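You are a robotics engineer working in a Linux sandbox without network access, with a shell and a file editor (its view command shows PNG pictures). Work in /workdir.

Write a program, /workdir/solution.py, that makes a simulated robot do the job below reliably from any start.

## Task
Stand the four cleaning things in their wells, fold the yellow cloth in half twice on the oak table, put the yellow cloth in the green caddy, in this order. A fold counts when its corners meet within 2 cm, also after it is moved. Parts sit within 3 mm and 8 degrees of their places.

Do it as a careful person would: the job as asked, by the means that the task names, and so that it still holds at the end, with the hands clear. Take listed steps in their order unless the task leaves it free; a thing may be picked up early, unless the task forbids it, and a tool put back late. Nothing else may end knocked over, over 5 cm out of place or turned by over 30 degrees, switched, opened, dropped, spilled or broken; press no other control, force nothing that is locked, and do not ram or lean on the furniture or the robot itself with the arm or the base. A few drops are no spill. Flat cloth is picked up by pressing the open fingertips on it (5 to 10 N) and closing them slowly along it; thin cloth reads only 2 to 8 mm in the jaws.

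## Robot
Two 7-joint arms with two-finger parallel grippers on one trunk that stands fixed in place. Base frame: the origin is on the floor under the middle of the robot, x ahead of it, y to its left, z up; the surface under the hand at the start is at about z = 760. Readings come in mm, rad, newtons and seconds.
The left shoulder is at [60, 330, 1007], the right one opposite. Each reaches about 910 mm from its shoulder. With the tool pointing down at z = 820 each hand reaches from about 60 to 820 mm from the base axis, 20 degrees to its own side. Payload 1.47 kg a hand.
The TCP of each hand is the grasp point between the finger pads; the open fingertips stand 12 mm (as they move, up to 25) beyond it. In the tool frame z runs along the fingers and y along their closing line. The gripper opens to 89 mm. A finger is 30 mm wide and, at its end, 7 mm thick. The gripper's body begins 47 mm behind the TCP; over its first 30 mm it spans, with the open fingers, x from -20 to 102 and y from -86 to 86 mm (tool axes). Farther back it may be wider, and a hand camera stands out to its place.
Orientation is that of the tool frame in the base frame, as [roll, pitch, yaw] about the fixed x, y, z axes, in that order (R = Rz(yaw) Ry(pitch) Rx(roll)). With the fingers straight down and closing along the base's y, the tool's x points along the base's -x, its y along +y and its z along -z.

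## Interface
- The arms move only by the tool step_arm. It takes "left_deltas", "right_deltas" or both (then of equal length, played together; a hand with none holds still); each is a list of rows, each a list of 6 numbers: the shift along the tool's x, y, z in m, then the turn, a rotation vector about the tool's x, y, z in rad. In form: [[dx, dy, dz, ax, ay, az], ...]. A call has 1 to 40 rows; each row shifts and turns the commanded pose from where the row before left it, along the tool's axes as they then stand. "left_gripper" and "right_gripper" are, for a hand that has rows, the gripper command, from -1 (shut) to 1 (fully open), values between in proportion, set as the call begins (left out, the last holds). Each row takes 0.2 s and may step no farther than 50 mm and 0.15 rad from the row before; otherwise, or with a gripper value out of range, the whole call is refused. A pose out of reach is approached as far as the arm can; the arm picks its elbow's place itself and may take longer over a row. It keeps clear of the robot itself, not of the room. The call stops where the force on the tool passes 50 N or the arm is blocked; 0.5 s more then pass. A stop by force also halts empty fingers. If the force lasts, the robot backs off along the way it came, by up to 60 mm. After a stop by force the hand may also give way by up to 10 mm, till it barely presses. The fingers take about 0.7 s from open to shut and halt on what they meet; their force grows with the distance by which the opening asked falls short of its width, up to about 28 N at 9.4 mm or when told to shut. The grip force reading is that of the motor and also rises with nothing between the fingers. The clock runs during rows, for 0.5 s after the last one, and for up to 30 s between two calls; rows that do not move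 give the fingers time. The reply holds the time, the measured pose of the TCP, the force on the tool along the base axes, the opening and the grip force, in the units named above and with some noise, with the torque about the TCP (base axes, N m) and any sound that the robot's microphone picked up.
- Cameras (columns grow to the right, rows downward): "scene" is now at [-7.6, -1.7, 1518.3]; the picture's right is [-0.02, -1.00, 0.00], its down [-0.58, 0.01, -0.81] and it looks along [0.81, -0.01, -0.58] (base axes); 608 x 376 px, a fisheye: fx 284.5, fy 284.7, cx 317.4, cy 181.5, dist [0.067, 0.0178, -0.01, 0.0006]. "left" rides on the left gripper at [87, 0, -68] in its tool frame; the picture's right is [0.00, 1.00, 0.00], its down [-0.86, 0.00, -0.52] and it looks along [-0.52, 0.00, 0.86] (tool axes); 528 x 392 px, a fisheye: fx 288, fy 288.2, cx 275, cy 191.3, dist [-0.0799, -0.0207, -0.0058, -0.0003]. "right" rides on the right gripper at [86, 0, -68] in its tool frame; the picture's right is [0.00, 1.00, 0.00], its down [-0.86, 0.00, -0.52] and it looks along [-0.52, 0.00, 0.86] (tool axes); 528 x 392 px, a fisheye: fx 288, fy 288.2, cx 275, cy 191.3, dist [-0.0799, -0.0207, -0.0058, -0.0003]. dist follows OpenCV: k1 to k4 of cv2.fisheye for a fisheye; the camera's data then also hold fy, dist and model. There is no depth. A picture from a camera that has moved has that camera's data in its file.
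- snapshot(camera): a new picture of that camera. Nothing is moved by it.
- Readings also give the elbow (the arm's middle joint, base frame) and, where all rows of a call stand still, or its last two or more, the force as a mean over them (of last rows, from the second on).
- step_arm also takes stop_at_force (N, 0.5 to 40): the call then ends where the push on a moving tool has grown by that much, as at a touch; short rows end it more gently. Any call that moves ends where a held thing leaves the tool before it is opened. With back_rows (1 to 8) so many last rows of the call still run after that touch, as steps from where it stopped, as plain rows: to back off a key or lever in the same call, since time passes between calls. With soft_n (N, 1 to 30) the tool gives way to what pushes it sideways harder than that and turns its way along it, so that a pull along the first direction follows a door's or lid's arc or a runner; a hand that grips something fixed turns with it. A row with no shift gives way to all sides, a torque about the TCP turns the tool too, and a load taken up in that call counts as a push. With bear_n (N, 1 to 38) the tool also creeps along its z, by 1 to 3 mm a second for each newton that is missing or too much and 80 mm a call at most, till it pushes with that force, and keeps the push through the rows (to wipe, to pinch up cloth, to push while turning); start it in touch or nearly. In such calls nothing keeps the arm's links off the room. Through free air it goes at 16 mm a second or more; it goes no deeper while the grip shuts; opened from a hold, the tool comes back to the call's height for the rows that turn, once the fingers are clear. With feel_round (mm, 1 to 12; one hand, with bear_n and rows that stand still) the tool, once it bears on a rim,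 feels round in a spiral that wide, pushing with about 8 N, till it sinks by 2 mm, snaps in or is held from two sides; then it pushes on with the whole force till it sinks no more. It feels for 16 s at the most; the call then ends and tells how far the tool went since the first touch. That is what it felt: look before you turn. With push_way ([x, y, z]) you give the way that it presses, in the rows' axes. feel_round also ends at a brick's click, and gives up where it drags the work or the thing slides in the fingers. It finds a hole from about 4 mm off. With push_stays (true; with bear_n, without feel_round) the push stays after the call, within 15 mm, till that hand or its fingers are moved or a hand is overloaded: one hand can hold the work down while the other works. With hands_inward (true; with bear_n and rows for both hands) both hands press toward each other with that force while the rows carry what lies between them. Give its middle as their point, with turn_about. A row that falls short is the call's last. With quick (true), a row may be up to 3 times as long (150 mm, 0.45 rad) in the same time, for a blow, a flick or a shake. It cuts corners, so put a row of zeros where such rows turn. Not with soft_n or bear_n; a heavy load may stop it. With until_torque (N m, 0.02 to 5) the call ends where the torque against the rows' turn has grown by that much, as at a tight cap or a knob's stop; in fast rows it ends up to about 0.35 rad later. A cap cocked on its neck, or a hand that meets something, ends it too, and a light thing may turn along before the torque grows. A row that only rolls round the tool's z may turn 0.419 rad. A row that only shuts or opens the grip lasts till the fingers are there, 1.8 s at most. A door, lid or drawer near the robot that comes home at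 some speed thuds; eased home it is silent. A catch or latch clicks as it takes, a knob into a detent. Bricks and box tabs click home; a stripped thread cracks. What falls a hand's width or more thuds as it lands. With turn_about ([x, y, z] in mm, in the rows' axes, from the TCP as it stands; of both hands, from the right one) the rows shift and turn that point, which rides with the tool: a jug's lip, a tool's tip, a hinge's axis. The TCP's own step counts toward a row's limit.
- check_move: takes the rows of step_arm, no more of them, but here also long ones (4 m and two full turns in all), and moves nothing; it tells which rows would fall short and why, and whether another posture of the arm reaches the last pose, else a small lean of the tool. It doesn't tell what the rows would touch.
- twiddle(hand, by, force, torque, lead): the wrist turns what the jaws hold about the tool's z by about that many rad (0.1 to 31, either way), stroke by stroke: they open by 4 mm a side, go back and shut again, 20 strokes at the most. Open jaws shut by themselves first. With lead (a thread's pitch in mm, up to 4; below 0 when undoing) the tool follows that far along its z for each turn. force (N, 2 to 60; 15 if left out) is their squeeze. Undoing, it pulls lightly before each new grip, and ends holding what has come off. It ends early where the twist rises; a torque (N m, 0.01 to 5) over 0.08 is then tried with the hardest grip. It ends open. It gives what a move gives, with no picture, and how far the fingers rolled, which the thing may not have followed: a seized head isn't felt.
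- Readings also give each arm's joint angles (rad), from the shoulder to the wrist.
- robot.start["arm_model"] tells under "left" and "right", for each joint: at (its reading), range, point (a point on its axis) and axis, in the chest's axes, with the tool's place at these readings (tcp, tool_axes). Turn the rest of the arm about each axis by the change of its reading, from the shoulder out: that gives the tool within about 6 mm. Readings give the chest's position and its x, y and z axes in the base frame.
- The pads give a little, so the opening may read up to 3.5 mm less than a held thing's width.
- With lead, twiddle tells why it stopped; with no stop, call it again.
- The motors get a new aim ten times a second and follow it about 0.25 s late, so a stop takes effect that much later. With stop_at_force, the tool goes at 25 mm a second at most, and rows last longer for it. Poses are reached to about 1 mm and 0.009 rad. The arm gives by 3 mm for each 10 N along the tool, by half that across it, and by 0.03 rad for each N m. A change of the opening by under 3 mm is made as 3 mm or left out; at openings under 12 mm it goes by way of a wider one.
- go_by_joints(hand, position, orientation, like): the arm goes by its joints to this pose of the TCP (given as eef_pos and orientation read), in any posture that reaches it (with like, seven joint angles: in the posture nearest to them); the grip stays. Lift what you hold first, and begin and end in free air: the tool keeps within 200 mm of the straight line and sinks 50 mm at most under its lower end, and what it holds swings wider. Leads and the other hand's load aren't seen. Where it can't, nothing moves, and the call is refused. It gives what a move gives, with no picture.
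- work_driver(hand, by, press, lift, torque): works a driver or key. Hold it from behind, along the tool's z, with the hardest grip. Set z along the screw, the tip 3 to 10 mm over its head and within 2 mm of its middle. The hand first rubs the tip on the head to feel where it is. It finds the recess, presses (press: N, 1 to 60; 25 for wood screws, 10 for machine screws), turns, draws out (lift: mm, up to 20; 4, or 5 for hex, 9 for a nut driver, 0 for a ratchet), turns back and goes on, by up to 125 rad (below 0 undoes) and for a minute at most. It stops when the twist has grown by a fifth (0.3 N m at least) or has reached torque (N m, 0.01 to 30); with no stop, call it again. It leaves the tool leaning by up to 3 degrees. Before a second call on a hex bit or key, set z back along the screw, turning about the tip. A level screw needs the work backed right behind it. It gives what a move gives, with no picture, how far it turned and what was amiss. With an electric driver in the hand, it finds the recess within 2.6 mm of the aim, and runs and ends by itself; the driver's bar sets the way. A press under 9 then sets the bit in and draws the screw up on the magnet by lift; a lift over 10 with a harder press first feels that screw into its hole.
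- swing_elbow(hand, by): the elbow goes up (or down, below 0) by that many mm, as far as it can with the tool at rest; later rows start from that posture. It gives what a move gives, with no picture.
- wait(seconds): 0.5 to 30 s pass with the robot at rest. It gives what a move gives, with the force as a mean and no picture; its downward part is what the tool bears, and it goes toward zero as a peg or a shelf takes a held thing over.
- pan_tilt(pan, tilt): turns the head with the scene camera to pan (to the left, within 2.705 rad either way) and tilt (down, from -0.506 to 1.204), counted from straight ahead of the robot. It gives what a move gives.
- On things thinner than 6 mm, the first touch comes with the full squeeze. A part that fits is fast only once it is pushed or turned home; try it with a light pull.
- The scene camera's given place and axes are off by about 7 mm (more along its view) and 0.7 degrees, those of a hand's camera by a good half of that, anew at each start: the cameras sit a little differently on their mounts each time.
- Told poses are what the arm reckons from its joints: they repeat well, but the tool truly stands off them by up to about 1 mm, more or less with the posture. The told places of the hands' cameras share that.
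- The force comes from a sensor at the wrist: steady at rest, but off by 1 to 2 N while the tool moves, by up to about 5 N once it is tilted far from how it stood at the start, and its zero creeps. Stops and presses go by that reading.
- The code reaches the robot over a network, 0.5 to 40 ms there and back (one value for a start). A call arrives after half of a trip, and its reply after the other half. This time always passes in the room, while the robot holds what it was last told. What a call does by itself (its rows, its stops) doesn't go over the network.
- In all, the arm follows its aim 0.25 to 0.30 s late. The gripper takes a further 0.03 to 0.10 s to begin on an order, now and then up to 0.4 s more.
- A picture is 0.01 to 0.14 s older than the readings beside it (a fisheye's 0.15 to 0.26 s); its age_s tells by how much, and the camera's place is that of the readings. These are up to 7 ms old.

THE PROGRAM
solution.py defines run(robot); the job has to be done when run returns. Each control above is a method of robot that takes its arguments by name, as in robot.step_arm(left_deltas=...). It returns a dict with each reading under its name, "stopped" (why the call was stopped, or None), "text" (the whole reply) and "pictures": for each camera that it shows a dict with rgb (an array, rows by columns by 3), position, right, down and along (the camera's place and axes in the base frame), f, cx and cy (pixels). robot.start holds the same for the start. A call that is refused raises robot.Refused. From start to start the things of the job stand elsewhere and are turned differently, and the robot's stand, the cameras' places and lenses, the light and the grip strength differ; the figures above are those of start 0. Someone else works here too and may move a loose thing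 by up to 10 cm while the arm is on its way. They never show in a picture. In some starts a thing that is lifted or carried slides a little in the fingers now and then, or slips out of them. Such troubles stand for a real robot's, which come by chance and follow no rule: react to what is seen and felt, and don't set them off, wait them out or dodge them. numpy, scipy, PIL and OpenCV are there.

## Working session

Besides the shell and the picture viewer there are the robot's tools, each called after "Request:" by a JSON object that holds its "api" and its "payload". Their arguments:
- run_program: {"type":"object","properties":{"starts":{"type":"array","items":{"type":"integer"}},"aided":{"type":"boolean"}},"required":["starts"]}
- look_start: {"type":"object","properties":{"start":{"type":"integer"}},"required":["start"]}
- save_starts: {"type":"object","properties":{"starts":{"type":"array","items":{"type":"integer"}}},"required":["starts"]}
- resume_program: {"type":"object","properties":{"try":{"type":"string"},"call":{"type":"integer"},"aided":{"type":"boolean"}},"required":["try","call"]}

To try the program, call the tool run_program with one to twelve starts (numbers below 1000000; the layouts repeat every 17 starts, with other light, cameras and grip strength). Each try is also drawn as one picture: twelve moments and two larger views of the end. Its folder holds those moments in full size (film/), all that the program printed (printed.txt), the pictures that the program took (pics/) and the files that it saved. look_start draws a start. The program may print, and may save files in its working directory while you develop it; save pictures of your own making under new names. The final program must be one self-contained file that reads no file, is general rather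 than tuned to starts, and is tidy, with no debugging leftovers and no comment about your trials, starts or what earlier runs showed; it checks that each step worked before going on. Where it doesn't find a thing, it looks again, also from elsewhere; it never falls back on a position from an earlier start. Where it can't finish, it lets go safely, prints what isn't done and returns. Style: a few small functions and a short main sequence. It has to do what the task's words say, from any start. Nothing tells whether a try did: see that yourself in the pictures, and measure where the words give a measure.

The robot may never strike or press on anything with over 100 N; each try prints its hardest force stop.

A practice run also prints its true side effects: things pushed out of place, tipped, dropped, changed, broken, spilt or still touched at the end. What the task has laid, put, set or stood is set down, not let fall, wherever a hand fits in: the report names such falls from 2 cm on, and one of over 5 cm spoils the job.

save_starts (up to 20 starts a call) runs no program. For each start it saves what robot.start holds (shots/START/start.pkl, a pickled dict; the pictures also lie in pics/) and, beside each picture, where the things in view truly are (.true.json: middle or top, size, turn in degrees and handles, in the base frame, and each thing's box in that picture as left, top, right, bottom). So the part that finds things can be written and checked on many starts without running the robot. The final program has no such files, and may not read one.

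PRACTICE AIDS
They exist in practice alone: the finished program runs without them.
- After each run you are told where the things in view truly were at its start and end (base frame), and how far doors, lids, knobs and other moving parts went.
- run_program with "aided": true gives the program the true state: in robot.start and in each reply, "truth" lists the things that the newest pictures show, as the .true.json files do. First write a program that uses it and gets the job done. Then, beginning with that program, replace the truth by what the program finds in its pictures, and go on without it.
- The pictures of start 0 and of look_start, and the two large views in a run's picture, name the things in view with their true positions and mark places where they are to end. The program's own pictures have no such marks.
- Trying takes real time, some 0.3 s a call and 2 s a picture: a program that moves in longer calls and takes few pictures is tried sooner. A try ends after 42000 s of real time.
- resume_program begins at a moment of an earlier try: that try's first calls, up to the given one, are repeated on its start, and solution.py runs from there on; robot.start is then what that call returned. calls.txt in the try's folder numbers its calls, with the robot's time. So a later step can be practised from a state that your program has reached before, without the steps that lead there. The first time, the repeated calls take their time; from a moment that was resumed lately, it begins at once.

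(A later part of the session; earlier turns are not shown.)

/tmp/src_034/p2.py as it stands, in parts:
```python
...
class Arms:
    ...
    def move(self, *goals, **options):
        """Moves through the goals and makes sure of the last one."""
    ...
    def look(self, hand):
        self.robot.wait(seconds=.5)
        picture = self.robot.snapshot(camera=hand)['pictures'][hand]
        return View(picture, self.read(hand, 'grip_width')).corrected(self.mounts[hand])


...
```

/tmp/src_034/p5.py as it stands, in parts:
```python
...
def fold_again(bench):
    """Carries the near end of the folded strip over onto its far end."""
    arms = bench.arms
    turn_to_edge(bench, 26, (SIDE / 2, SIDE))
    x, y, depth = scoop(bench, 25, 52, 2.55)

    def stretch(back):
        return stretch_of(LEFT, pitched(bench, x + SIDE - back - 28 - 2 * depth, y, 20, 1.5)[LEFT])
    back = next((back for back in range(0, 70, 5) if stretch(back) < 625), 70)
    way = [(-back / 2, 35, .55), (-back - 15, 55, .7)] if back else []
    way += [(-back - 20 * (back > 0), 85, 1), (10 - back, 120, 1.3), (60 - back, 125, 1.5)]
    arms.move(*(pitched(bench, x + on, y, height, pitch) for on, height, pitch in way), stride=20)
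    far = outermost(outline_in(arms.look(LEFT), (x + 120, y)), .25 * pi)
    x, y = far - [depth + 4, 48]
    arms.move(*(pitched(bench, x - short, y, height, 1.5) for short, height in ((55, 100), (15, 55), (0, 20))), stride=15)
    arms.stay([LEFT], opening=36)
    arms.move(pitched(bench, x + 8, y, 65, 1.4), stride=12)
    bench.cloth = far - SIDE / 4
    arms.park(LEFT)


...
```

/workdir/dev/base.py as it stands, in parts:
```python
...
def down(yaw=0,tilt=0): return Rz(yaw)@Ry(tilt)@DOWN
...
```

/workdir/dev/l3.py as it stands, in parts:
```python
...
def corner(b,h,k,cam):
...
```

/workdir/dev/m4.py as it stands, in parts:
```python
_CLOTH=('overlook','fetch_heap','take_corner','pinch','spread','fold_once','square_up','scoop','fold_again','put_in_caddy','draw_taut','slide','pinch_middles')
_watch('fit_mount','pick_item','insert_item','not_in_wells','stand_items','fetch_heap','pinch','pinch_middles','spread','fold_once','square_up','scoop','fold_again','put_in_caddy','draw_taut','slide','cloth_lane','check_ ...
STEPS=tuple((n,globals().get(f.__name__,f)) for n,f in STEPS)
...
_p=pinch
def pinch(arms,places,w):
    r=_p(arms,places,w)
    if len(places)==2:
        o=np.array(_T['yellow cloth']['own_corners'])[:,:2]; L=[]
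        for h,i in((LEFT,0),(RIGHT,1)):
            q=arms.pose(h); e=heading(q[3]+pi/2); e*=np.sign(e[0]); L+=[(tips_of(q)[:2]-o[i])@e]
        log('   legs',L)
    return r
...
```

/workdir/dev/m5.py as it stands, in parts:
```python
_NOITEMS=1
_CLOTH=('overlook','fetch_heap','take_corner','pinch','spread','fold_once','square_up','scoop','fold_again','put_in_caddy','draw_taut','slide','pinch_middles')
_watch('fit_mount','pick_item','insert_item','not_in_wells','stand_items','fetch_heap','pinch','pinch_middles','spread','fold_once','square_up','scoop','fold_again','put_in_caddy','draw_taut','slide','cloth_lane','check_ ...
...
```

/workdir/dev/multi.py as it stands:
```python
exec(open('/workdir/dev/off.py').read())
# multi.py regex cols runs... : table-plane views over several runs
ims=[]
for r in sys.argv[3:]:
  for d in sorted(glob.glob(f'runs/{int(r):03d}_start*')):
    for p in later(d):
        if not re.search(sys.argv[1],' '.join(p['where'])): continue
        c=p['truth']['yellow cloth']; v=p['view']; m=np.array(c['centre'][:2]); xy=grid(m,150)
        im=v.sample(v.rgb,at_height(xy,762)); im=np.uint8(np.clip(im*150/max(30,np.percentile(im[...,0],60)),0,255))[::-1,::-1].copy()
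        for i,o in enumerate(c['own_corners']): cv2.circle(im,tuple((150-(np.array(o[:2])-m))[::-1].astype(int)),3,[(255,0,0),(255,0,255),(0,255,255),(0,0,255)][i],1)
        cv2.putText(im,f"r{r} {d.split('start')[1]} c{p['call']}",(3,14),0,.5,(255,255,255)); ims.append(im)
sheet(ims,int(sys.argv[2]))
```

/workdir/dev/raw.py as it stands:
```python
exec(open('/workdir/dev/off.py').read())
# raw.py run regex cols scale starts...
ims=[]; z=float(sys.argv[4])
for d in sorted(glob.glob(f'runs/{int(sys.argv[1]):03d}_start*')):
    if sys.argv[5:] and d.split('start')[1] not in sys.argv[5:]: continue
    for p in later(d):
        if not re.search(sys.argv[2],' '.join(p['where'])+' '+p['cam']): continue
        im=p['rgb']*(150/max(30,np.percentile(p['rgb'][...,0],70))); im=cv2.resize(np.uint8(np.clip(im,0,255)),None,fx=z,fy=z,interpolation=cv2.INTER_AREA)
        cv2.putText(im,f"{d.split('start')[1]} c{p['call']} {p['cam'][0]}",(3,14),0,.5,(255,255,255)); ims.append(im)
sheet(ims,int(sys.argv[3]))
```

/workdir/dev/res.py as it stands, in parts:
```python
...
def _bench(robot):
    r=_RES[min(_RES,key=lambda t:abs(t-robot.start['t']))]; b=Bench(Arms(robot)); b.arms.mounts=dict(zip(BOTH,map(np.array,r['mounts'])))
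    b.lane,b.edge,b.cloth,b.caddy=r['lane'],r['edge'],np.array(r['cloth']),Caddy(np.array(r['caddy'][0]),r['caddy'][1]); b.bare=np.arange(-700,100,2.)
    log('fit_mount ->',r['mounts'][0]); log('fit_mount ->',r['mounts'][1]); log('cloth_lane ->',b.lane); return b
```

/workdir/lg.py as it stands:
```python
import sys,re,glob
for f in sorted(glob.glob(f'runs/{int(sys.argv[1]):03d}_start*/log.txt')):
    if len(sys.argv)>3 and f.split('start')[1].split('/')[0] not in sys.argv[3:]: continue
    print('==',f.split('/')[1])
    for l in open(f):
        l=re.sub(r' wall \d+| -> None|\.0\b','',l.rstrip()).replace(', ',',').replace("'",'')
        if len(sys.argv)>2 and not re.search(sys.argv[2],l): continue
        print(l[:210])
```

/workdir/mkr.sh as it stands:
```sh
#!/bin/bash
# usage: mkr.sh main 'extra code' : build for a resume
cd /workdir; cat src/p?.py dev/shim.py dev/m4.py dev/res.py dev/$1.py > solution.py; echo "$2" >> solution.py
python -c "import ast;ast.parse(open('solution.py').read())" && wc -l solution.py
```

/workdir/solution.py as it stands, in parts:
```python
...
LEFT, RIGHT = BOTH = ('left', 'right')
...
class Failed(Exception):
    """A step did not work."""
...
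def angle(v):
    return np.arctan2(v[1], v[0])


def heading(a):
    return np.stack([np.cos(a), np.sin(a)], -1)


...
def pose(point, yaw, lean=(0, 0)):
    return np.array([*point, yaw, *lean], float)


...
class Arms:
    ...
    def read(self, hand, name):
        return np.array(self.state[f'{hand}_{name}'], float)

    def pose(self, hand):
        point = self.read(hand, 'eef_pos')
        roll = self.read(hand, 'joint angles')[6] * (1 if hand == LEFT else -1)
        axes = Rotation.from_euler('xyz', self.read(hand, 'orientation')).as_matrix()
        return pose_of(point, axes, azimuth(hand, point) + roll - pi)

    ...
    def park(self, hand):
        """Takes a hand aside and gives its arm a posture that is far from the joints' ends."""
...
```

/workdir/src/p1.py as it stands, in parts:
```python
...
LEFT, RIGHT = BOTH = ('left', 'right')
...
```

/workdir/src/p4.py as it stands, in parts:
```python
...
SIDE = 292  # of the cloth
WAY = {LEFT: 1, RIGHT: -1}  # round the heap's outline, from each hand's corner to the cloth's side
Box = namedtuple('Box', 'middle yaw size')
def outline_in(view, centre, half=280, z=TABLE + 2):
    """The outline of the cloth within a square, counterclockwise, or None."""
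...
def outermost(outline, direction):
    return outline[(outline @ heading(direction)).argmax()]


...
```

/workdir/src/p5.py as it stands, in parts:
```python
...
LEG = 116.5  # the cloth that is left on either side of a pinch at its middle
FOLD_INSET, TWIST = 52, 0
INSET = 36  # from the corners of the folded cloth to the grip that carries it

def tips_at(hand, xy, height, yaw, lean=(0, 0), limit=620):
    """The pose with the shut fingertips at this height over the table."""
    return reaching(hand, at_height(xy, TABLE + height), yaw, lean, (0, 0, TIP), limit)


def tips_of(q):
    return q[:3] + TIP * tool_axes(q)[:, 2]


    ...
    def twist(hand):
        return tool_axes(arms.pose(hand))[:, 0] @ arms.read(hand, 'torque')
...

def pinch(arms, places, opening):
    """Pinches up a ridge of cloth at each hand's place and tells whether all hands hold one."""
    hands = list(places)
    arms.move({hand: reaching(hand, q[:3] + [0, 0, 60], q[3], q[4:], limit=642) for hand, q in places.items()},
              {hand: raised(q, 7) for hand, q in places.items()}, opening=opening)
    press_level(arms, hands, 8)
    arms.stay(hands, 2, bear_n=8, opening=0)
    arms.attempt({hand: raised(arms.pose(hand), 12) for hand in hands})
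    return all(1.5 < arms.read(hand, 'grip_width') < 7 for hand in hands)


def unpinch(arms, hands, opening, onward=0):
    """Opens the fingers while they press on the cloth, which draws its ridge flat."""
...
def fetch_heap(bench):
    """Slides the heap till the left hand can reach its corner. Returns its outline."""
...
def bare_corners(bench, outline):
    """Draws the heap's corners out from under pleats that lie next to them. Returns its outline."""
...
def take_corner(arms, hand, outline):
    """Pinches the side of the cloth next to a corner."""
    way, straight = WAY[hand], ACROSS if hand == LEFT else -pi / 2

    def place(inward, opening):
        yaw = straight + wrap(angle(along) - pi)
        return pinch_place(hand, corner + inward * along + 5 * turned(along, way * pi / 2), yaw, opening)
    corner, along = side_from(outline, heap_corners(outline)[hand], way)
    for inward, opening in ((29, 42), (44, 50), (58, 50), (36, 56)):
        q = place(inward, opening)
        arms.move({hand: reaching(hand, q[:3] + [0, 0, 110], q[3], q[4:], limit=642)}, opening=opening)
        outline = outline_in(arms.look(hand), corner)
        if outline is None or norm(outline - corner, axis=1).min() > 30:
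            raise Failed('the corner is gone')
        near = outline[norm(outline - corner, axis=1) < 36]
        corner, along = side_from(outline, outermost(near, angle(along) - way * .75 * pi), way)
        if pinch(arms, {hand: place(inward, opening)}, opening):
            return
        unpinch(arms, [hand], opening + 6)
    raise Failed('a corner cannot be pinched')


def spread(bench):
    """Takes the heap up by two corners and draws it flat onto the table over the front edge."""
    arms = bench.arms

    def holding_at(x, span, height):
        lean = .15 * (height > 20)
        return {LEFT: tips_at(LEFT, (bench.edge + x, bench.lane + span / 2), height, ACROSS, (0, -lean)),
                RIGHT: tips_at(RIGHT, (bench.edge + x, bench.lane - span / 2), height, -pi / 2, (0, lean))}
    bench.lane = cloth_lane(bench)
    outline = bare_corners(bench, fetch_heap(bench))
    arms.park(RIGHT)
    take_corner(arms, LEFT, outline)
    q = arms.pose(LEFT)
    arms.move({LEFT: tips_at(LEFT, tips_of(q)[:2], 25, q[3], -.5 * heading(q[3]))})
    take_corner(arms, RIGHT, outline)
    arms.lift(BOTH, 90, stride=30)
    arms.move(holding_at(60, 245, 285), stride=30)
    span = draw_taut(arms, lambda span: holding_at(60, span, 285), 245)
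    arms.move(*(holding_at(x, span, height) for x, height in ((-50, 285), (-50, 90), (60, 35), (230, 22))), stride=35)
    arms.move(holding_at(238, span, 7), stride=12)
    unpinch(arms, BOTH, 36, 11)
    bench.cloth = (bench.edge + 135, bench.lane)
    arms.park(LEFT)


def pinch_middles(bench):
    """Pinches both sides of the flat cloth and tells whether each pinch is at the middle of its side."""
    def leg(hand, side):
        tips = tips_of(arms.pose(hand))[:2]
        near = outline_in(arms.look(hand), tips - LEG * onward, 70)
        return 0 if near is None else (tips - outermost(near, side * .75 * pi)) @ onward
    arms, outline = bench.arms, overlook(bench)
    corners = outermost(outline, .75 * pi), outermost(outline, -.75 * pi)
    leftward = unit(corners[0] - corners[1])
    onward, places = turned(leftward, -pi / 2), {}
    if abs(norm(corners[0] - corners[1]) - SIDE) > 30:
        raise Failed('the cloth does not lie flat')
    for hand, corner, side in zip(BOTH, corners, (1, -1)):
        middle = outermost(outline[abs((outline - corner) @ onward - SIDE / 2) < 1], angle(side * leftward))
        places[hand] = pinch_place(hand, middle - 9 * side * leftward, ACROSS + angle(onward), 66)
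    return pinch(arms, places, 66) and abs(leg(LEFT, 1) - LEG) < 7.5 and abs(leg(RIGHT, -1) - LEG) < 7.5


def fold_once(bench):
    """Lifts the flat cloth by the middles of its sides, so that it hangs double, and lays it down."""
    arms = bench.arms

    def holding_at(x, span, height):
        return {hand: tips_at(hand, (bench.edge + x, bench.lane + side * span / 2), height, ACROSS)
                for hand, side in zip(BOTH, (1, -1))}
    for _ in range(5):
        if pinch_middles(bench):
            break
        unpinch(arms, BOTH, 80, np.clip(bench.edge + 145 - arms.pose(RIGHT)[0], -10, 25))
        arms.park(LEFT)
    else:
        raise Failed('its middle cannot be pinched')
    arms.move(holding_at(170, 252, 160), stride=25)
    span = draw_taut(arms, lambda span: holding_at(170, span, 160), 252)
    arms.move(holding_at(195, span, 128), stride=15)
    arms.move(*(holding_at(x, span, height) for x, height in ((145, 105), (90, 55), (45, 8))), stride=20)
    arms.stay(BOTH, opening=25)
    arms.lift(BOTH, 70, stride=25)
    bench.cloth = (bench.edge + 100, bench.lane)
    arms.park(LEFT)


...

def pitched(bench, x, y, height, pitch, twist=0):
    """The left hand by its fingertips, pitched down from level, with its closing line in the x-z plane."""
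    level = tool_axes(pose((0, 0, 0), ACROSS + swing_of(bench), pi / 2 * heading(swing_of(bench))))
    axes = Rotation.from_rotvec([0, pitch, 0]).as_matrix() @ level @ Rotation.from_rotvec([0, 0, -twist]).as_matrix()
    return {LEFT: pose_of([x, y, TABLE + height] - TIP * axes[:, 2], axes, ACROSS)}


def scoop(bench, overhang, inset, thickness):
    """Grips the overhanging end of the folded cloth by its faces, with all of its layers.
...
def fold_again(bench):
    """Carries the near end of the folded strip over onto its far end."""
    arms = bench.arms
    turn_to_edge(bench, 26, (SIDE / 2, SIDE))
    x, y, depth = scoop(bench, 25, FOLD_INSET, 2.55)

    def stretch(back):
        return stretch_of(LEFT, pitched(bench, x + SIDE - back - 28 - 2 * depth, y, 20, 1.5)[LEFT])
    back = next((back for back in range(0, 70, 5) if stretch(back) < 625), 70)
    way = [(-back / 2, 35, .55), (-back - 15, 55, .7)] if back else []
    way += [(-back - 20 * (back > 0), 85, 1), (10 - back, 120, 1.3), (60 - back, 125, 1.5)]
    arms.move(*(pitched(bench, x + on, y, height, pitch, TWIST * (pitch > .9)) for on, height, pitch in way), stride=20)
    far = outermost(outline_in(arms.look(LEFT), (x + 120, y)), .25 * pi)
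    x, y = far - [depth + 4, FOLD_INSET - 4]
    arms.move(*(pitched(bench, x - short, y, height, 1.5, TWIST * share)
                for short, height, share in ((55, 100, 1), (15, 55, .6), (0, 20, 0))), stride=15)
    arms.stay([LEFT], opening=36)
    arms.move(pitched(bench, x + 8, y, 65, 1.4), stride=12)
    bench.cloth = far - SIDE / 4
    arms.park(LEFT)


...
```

View /workdir/v/a.png

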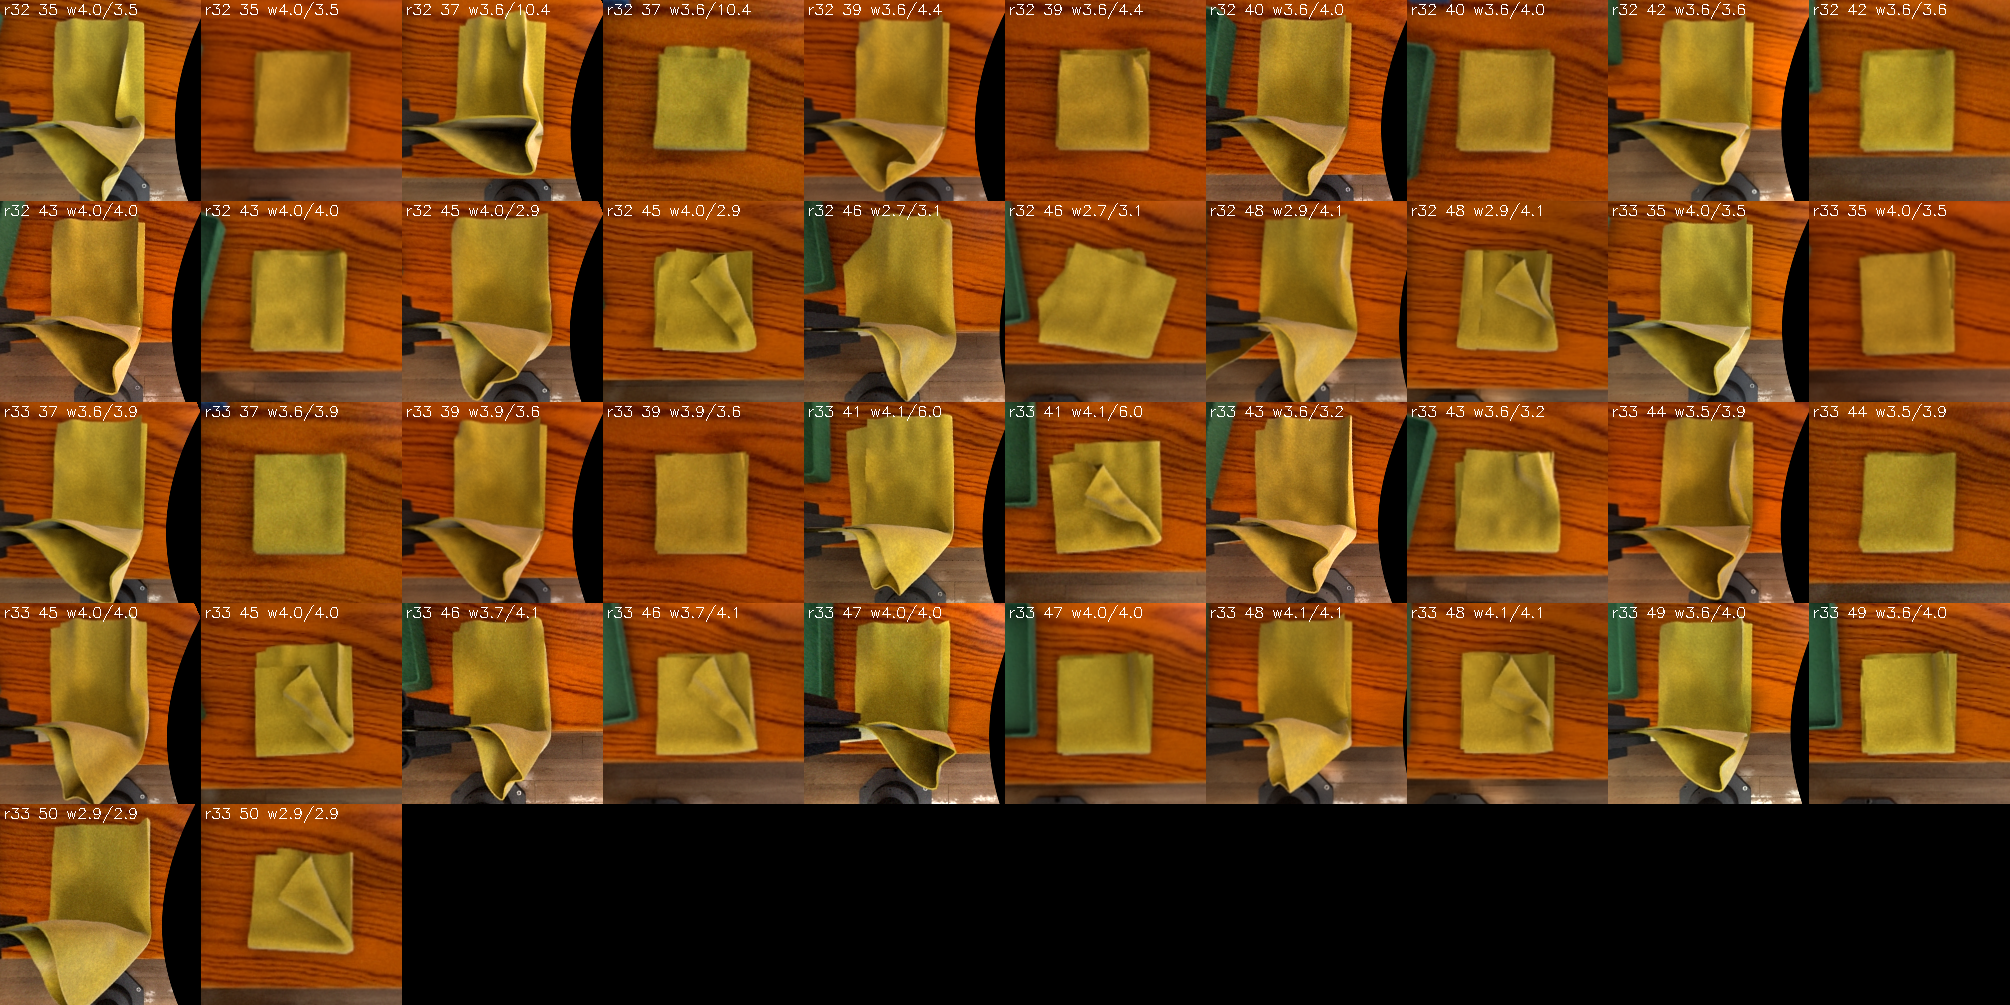

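```bash
cd /workdir && cat > dev/r2.py <<'E'
def _body(robot):
    b=_bench(robot); arms=b.arms
    x,y,depth=scoop(b,25,FOLD_INSET,2.55); F=SIDE-28-2*depth
    V=[[(0,40,1.1),(10,60,1.5),(60,100,1.5),None,(110,115,1.5),(F-55,100,1.5),(F-15,55,1.5)],
       [(0,40,1.1),(10,55,1.5),(60,70,1.5),None,(F-55,70,1.5),(F-15,45,1.5)],
       [(0,85,.4),(20,125,.4),(90,135,.4),None,(F-75,110,.6),(F-35,70,1.),(F-15,55,1.5)],
       [(0,85,1),(10,140,1.3),(50,190,1.5),None,(F-75,150,1.5),(F-35,100,1.5),(F-5,55,1.5)]]
    for v in V:
        k=v.index(None); P=[pitched(b,x+a,y,h,p) for a,h,p in v[:k]+v[k+1:]]
        arms.move(*P[:k],stride=20); arms.look(LEFT)
        arms.move(*P[k:],stride=20); arms.look(LEFT)
        arms.move(*P[-2::-1],pitched(b,x,y,21.5,.35),stride=30)
E
./mkr.sh r2 'FOLD_INSET,TWIST=56,0'
```

```text
1184 solution.py
```

Request:
{"api": "resume_program", "payload": {"try": "034_start45", "call": 184, "aided": true}}

```text
start 45: the program ran to its end; ended at 358 s after 36 calls; force stops 0; side effects: cc cloth is still touched; picture: runs/040_start45/film.png
truly, at the start (base frame, mm): green caddy middle [575.0, 162.0, 773.0], turned 114.0 degrees; screen spray middle [506.0, 408.0, 818.0], turned -118.0 degrees; alcohol bottle middle [600.0, 359.0, 805.0], turned -151.0 degrees; swab tube middle [781.0, 446.0, 804.0], turned 82.0 degrees; lens brush middle [683.0, 392.0, 805.0], turned -90.0 degrees; yellow cloth middle [594.0, -161.0, 776.0], its own corners [[600.0, -95.0, 771.0], [562.0, -157.0, 761.0], [595.0, -280.0, 761.0], [678.0, -93.0, 761.0]], 25% lying open; green caddy top [563.0, 189.0, 764.0], turned 114.0 degrees
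truly, at the end (base frame, mm): green caddy middle [575.0, 162.0, 773.0], turned 114.0 degrees; screen spray middle [554.0, 50.0, 822.0], turned -156.0 degrees; alcohol bottle middle [603.0, 72.0, 809.0], turned -111.0 degrees; swab tube middle [648.0, 92.0, 808.0], turned 94.0 degrees; lens brush middle [686.0, 109.0, 809.0], turned -73.0 degrees; yellow cloth middle [591.0, -141.0, 775.0], its own corners [[632.0, -79.0, 847.0], [634.0, -78.0, 761.0], [639.0, -72.0, 762.0], [636.0, -72.0, 840.0]], 21% lying open; fan tester switch middle [755.0, 8.0, 788.0], turned to -9.0 degrees (shut -9.0, open 9.0); fan tester middle [790.0, 0.0, 776.0], turned -90.0 degrees; cover screw middle [615.0, -688.0, 799.0], turned -94.0 degrees; fan tester battery middle [832.0, 0.0, 771.0], turned -90.0 degrees; cover screw middle [655.0, -691.0, 799.0], turned -94.0 degrees; brick cover middle [630.0, -765.0, 797.0], turned -94.0 degrees; cross screwdriver middle [953.0, -210.0, 773.0], turned -29.0 degrees; mains connector middle [765.0, 124.0, 767.0], turned 0.0 degrees; cross screwdriver middle [505.0, -780.0, 775.0], turned -88.0 degrees; grey power brick middle [630.0, -765.0, 777.0], turned -94.0 degrees
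truly, parts that move: fan tester switch turns from -9 (shut) to 9 (open) degrees: -9 at the start, -9 to -9 on the way, -9 at the end; current dial turns from 0 (shut) to 240 (open) degrees: -0 at the start, -0 to -0 on the way, -0 at the end; load switch turns from -9 (shut) to 9 (open) degrees: -9 at the start, -9 to -9 on the way, -9 at the end
```

```bash
cd /workdir && python lg.py 40 'EXC|XX|SHORT'; python dev/raw.py 40 '_body left' 4 .8
```

```text
== 040_start45
   SHORT {left: [641.3,-134,839.4,-4.7,0.1,0]} {left: [629.6,-132,855.1,-4.7,0.1,-0]} [[0.66,1.21,0.15,0.48,-0.19,1.39,-0.83]] t: 357.9
EXC [File "solution.py",line 1182,in _body,File "solution.py",line 1127,in _move,File "solution.py",line 395,in move,<run_path>.Failed: a place is out of reach]
```

View /workdir/v/a.png

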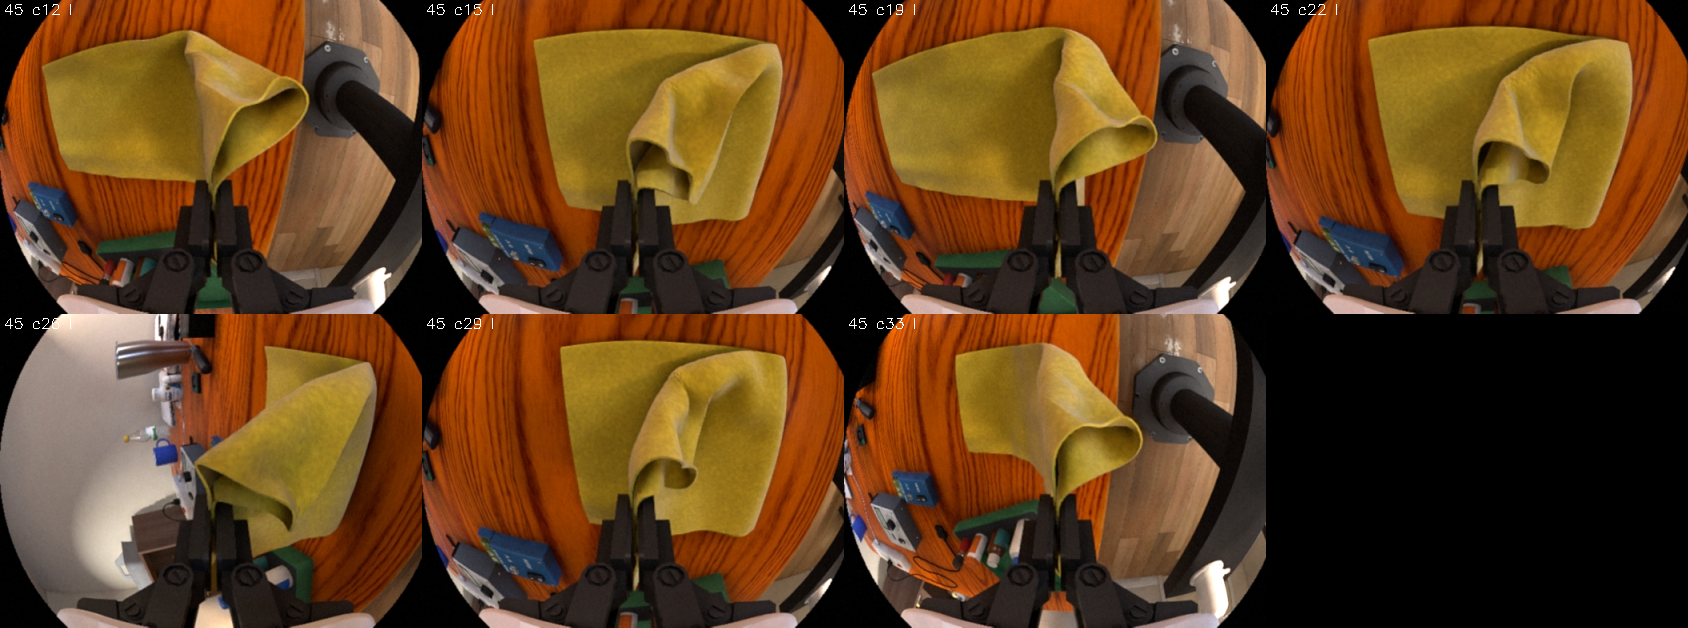

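```bash
cd /workdir
./mkr.sh r1 'FOLD_INSET,TWIST=78,0'
```

```text
1181 solution.py
```

Request:
{"api": "resume_program", "payload": {"try": "034_start48", "call": 190, "aided": true}}

```text
start 48: the program ran to its end; ended at 367 s after 49 calls; force stops 0; side effects: none; picture: runs/041_start48/film.png
truly, at the start (base frame, mm): green caddy middle [554.0, 6.0, 773.0], turned 180.0 degrees; screen spray middle [444.0, 238.0, 818.0], turned 29.0 degrees; alcohol bottle middle [561.0, 195.0, 805.0], turned -46.0 degrees; swab tube middle [701.0, 206.0, 804.0], turned 26.0 degrees; lens brush middle [645.0, 172.0, 805.0], turned -75.0 degrees; yellow cloth middle [550.0, -303.0, 774.0], its own corners [[583.0, -238.0, 767.0], [514.0, -280.0, 761.0], [488.0, -410.0, 761.0], [656.0, -278.0, 761.0]], 28% lying open; green caddy top [525.0, 6.0, 764.0], turned 180.0 degrees; fan tester switch middle [705.0, -142.0, 788.0], turned to -9.0 degrees (shut -9.0, open 9.0); fan tester middle [740.0, -150.0, 776.0], turned -90.0 degrees; mains connector middle [715.0, -27.0, 767.0], turned 0.0 degrees; fan tester battery middle [782.0, -150.0, 771.0], turned -90.0 degrees; current dial middle [827.0, -77.0, 825.0], turned to -0.0 degrees (shut 0.0, open 240.0)
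truly, at the end (base frame, mm): green caddy middle [555.0, 4.0, 773.0], turned 180.0 degrees; screen spray middle [648.0, -62.0, 822.0], turned -43.0 degrees; alcohol bottle middle [648.0, -8.0, 809.0], turned -130.0 degrees; swab tube middle [649.0, 40.0, 808.0], turned -53.0 degrees; lens brush middle [649.0, 82.0, 809.0], turned -91.0 degrees; yellow cloth middle [495.0, -245.0, 763.0], its own corners [[367.0, -220.0, 753.0], [636.0, -188.0, 761.0], [644.0, -180.0, 763.0], [355.0, -178.0, 752.0]], 48% lying open; green caddy top [526.0, 5.0, 764.0], turned 180.0 degrees; parts dish middle [715.0, -690.0, 770.0], turned -90.0 degrees; case screw middle [809.0, -543.0, 802.0], turned -62.0 degrees; cover screw middle [565.0, -838.0, 799.0], turned -94.0 degrees; cover screw middle [605.0, -841.0, 799.0], turned -94.0 degrees; base cover middle [841.0, -469.0, 800.0], turned -94.0 degrees; power brick middle [841.0, -475.0, 780.0], turned -94.0 degrees; brick cover middle [580.0, -915.0, 797.0], turned -94.0 degrees; fan tester switch middle [705.0, -142.0, 788.0], turned to -9.0 degrees (shut -9.0, open 9.0); grey power brick middle [580.0, -915.0, 777.0], turned -94.0 degrees
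truly, parts that move: fan tester switch turns from -9 (shut) to 9 (open) degrees: -9 at the start, -9 to -9 on the way, -9 at the end; current dial turns from 0 (shut) to 240 (open) degrees: -0 at the start, -0 to -0 on the way, -0 at the end; load switch turns from -9 (shut) to 9 (open) degrees: -9 at the start, -9 to -9 on the way, -9 at the end
```

Request:
{"api": "resume_program", "payload": {"try": "034_start45", "call": 184, "aided": true}}

```text
start 45: the program ran to its end; ended at 328 s after 20 calls; force stops 0; side effects: none; picture: runs/042_start45/film.png
truly, at the start (base frame, mm): green caddy middle [575.0, 162.0, 773.0], turned 114.0 degrees; screen spray middle [506.0, 408.0, 818.0], turned -118.0 degrees; alcohol bottle middle [600.0, 359.0, 805.0], turned -151.0 degrees; swab tube middle [781.0, 446.0, 804.0], turned 82.0 degrees; lens brush middle [683.0, 392.0, 805.0], turned -90.0 degrees; yellow cloth middle [594.0, -161.0, 776.0], its own corners [[600.0, -95.0, 771.0], [562.0, -157.0, 761.0], [595.0, -280.0, 761.0], [678.0, -93.0, 761.0]], 25% lying open; green caddy top [563.0, 189.0, 764.0], turned 114.0 degrees
truly, at the end (base frame, mm): green caddy middle [575.0, 162.0, 773.0], turned 114.0 degrees; screen spray middle [554.0, 50.0, 822.0], turned -156.0 degrees; alcohol bottle middle [603.0, 72.0, 809.0], turned -111.0 degrees; swab tube middle [648.0, 92.0, 808.0], turned 94.0 degrees; lens brush middle [686.0, 109.0, 809.0], turned -73.0 degrees; yellow cloth middle [524.0, -142.0, 765.0], its own corners [[585.0, -74.0, 767.0], [590.0, -78.0, 761.0], [596.0, -72.0, 762.0], [588.0, -64.0, 763.0]], 27% lying open; oak table top [970.0, -370.0, 760.0], turned -90.0 degrees; green caddy top [563.0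, 189.0, 764.0], turned 114.0 degrees; fan tester switch middle [755.0, 8.0, 788.0], turned to -9.0 degrees (shut -9.0, open 9.0); mains connector middle [765.0, 124.0, 767.0], turned 0.0 degrees; fan tester middle [790.0, 0.0, 776.0], turned -90.0 degrees; current dial middle [877.0, 73.0, 825.0], turned to -0.0 degrees (shut 0.0, open 240.0); fan tester battery middle [832.0, 0.0, 771.0], turned -90.0 degrees; load switch middle [879.0, 131.0, 818.0], turned to -9.0 degrees (shut -9.0, open 9.0)
truly, parts that move: fan tester switch turns from -9 (shut) to 9 (open) degrees: -9 at the start, -9 to -9 on the way, -9 at the end; current dial turns from 0 (shut) to 240 (open) degrees: -0 at the start, -0 to -0 on the way, -0 at the end; load switch turns from -9 (shut) to 9 (open) degrees: -9 at the start, -9 to -9 on the way, -9 at the end
```

```bash
cd /workdir && python dev/multi.py 'fold_again$|_body overlook' 4 41 42; python lg.py 41 'scoop|fold_again|shut|XX'; python lg.py 42 'scoop|fold_again|shut|XX'
```

```text
== 041_start48
   shut 2.3 28
   shut 2 28.3
XX scoop Failed(a place is out of reach) line [976,1127,395] l[313.4,-251.1,856.6] F[-0.5,0.1,-0.5] w49.6 r[540.4,-560.2,1000.2] F[0.1,0,0.1] w0 T [[367,-220,753],[636,-188,761],[644,-180,763],[355,-178,752]] g
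XX fold_again Failed(a place is out of reach) line [986,976,1127,395] l[313.4,-251.1,856.6] F[-0.5,0.1,-0.5] w49.6 r[540.4,-560.2,1000.2] F[0.1,0,0.1] w0 T [[367,-220,753],[636,-188,761],[644,-180,763],[355,-17
EXC [File "solution.py",line 976,in scoop,File "solution.py",line 1127,in _move,File "solution.py",line 395,in move,<run_path>.Failed: a place is out of reach]
== 042_start45
   shut 2.9 28.2
scoop -> [438,-156,27] T [[413,-88,763],[705,-77,761],[711,-72,761],[416,-81,762]] gaps [8,8,292,295] max 298 0.49 w 2.9 0 c 9 t 311.2
fold_again T [[585,-74,767],[590,-78,761],[596,-72,762],[588,-64,763]] gaps [11,9,9,11] max 14 0.27 c 17 t 324.8
```

View /workdir/v/a.png

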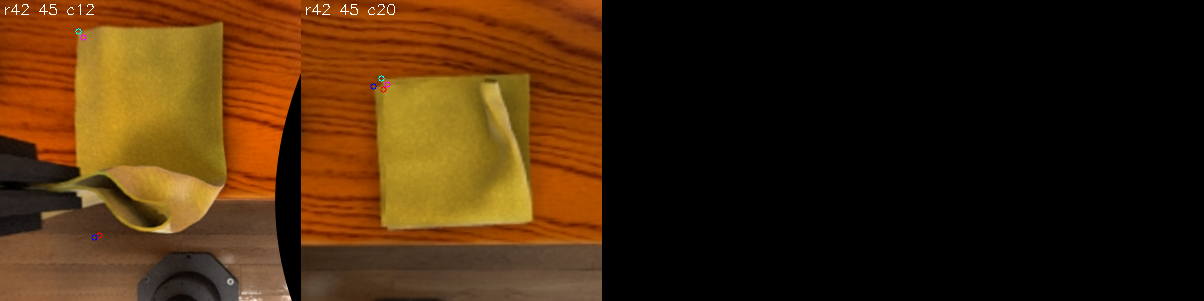

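```bash
cd /workdir
python - <<'E'
s=open('src/p5.py').read()
def rep(a,b):
    global s
    assert s.count(a)==1,(s.count(a),a); s=s.replace(a,b)
rep("pitch, twist=0):","pitch):"); rep(" @ level @ Rotation.from_rotvec([0, 0, -twist]).as_matrix()"," @ level")
rep("FOLD_INSET, TWIST = 52, 0\n",""); rep("25, FOLD_INSET, 2.55","25, 52, 2.55"); rep("FOLD_INSET - 4]","48]")
rep(", TWIST * (pitch > .9))",")")
rep("1.5, TWIST * share)\n                for short, height, share in ((55, 100, 1), (15, 55, .6), (0, 20, 0))), stride=15)","1.5) for short, height in ((55, 100), (15, 55), (0, 20))), stride=15)")
# corners with retry
rep('"""Pinches the side of the cloth next to a corner."""','"""Pinches the side of the cloth next to a corner and tells whether that worked."""')
rep("            raise Failed('the corner is gone')\n","            return False\n")
rep('''            return
        unpinch(arms, [hand], opening + 6)
    raise Failed('a corner cannot be pinched')
''','''            return True
        unpinch(arms, [hand], opening + 6)
    return False


def take_corners(bench):
    """Takes the heap by the two corners of its open hem."""
    arms = bench.arms
    for _ in range(3):
        outline = bare_corners(bench, fetch_heap(bench))
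        arms.park(RIGHT)
        if take_corner(arms, LEFT, outline):
            q = arms.pose(LEFT)
            arms.move({LEFT: tips_at(LEFT, tips_of(q)[:2], 25, q[3], -.5 * heading(q[3]))})
            if take_corner(arms, RIGHT, outline):
                return
            arms.move({LEFT: q})
            unpinch(arms, [LEFT], 48)
        arms.park(LEFT)
    raise Failed('its corners cannot be pinched')
''')
rep('''    outline = bare_corners(bench, fetch_heap(bench))
    arms.park(RIGHT)
    take_corner(arms, LEFT, outline)
    q = arms.pose(LEFT)
    arms.move({LEFT: tips_at(LEFT, tips_of(q)[:2], 25, q[3], -.5 * heading(q[3]))})
    take_corner(arms, RIGHT, outline)
''','''    take_corners(bench)
''')
# ridge thickness
rep('''def pinch(arms, places, opening):
    """Pinches up a ridge of cloth at each hand's place and tells whether all hands hold one."""''','''def pinch(arms, places, opening, thickness=1.5):
    """Pinches up a ridge of cloth at each hand's place and tells whether all hands hold one this thick."""''')
rep("all(1.5 < arms.read","all(thickness < arms.read")
rep("def pinch_middles(bench):","def pinch_middles(bench, thickness):")
rep("ACROSS + angle(onward), 66)\n    return pinch(arms, places, 66) and abs(leg(LEFT, 1) - LEG) < 7.5 and abs(leg(RIGHT, -1) - LEG) < 7.5",
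    "ACROSS + angle(onward), 68)\n    return pinch(arms, places, 68, thickness) and all(abs(leg(hand) - LEG) < 7.5 for hand in BOTH)")
rep("    def leg(hand, side):","    def leg(hand):"); rep("outermost(near, side * .75 * pi)","outermost(near, WAY[hand] * .75 * pi)")
rep('''    """Lifts the flat cloth by the middles of its sides, so that it hangs double, and lays it down."""''','''    """Lifts the flat cloth by the middles of its sides, so that it hangs double, and lays it down.

    A thick, double ridge is tried for first: it leaves a stiff crease that carries the next fold.
    """''')
rep('''    for _ in range(5):
        if pinch_middles(bench):''','''    for thickness in (3.05, 3.05, 3.05, 1.5, 1.5):
        if pinch_middles(bench, thickness):''')
rep('''    far = outermost(outline_in(arms.look(LEFT), (x + 120, y)), .25 * pi)
''','''    outline = outline_in(arms.look(LEFT), (x + 120, y))
    if outline is None or arms.read(LEFT, 'grip_width') < 1.2:
        raise Failed('it has slipped from the jaws')
    far = outermost(outline, .25 * pi)
''')
open('src/p5.py','w').write(s)
s=open('src/p4.py').read()
rep("WAY = {LEFT: 1, RIGHT: -1}  # round the heap's outline, from each hand's corner to the cloth's side","WAY = {LEFT: 1, RIGHT: -1}  # the way round an outline from each hand's far corner toward the robot")
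open('src/p4.py','w').write(s)
s=open('dev/m4.py').read()
rep("def pinch(arms,places,w):\n    r=_p(arms,places,w)","def pinch(arms,places,*w):\n    r=_p(arms,places,*w)")
rep("'fetch_heap','pinch','pinch_middles','spread'","'fetch_heap','covered_edge','pinch','pinch_middles','spread'")
open('dev/m4.py','w').write(s); open('dev/m5.py','w').write('_NOITEMS=1\n'+s)
E
./mk.sh m4; python -m pyflakes solution.py 2>/dev/null | head
```

```text
1182 solution.py
```

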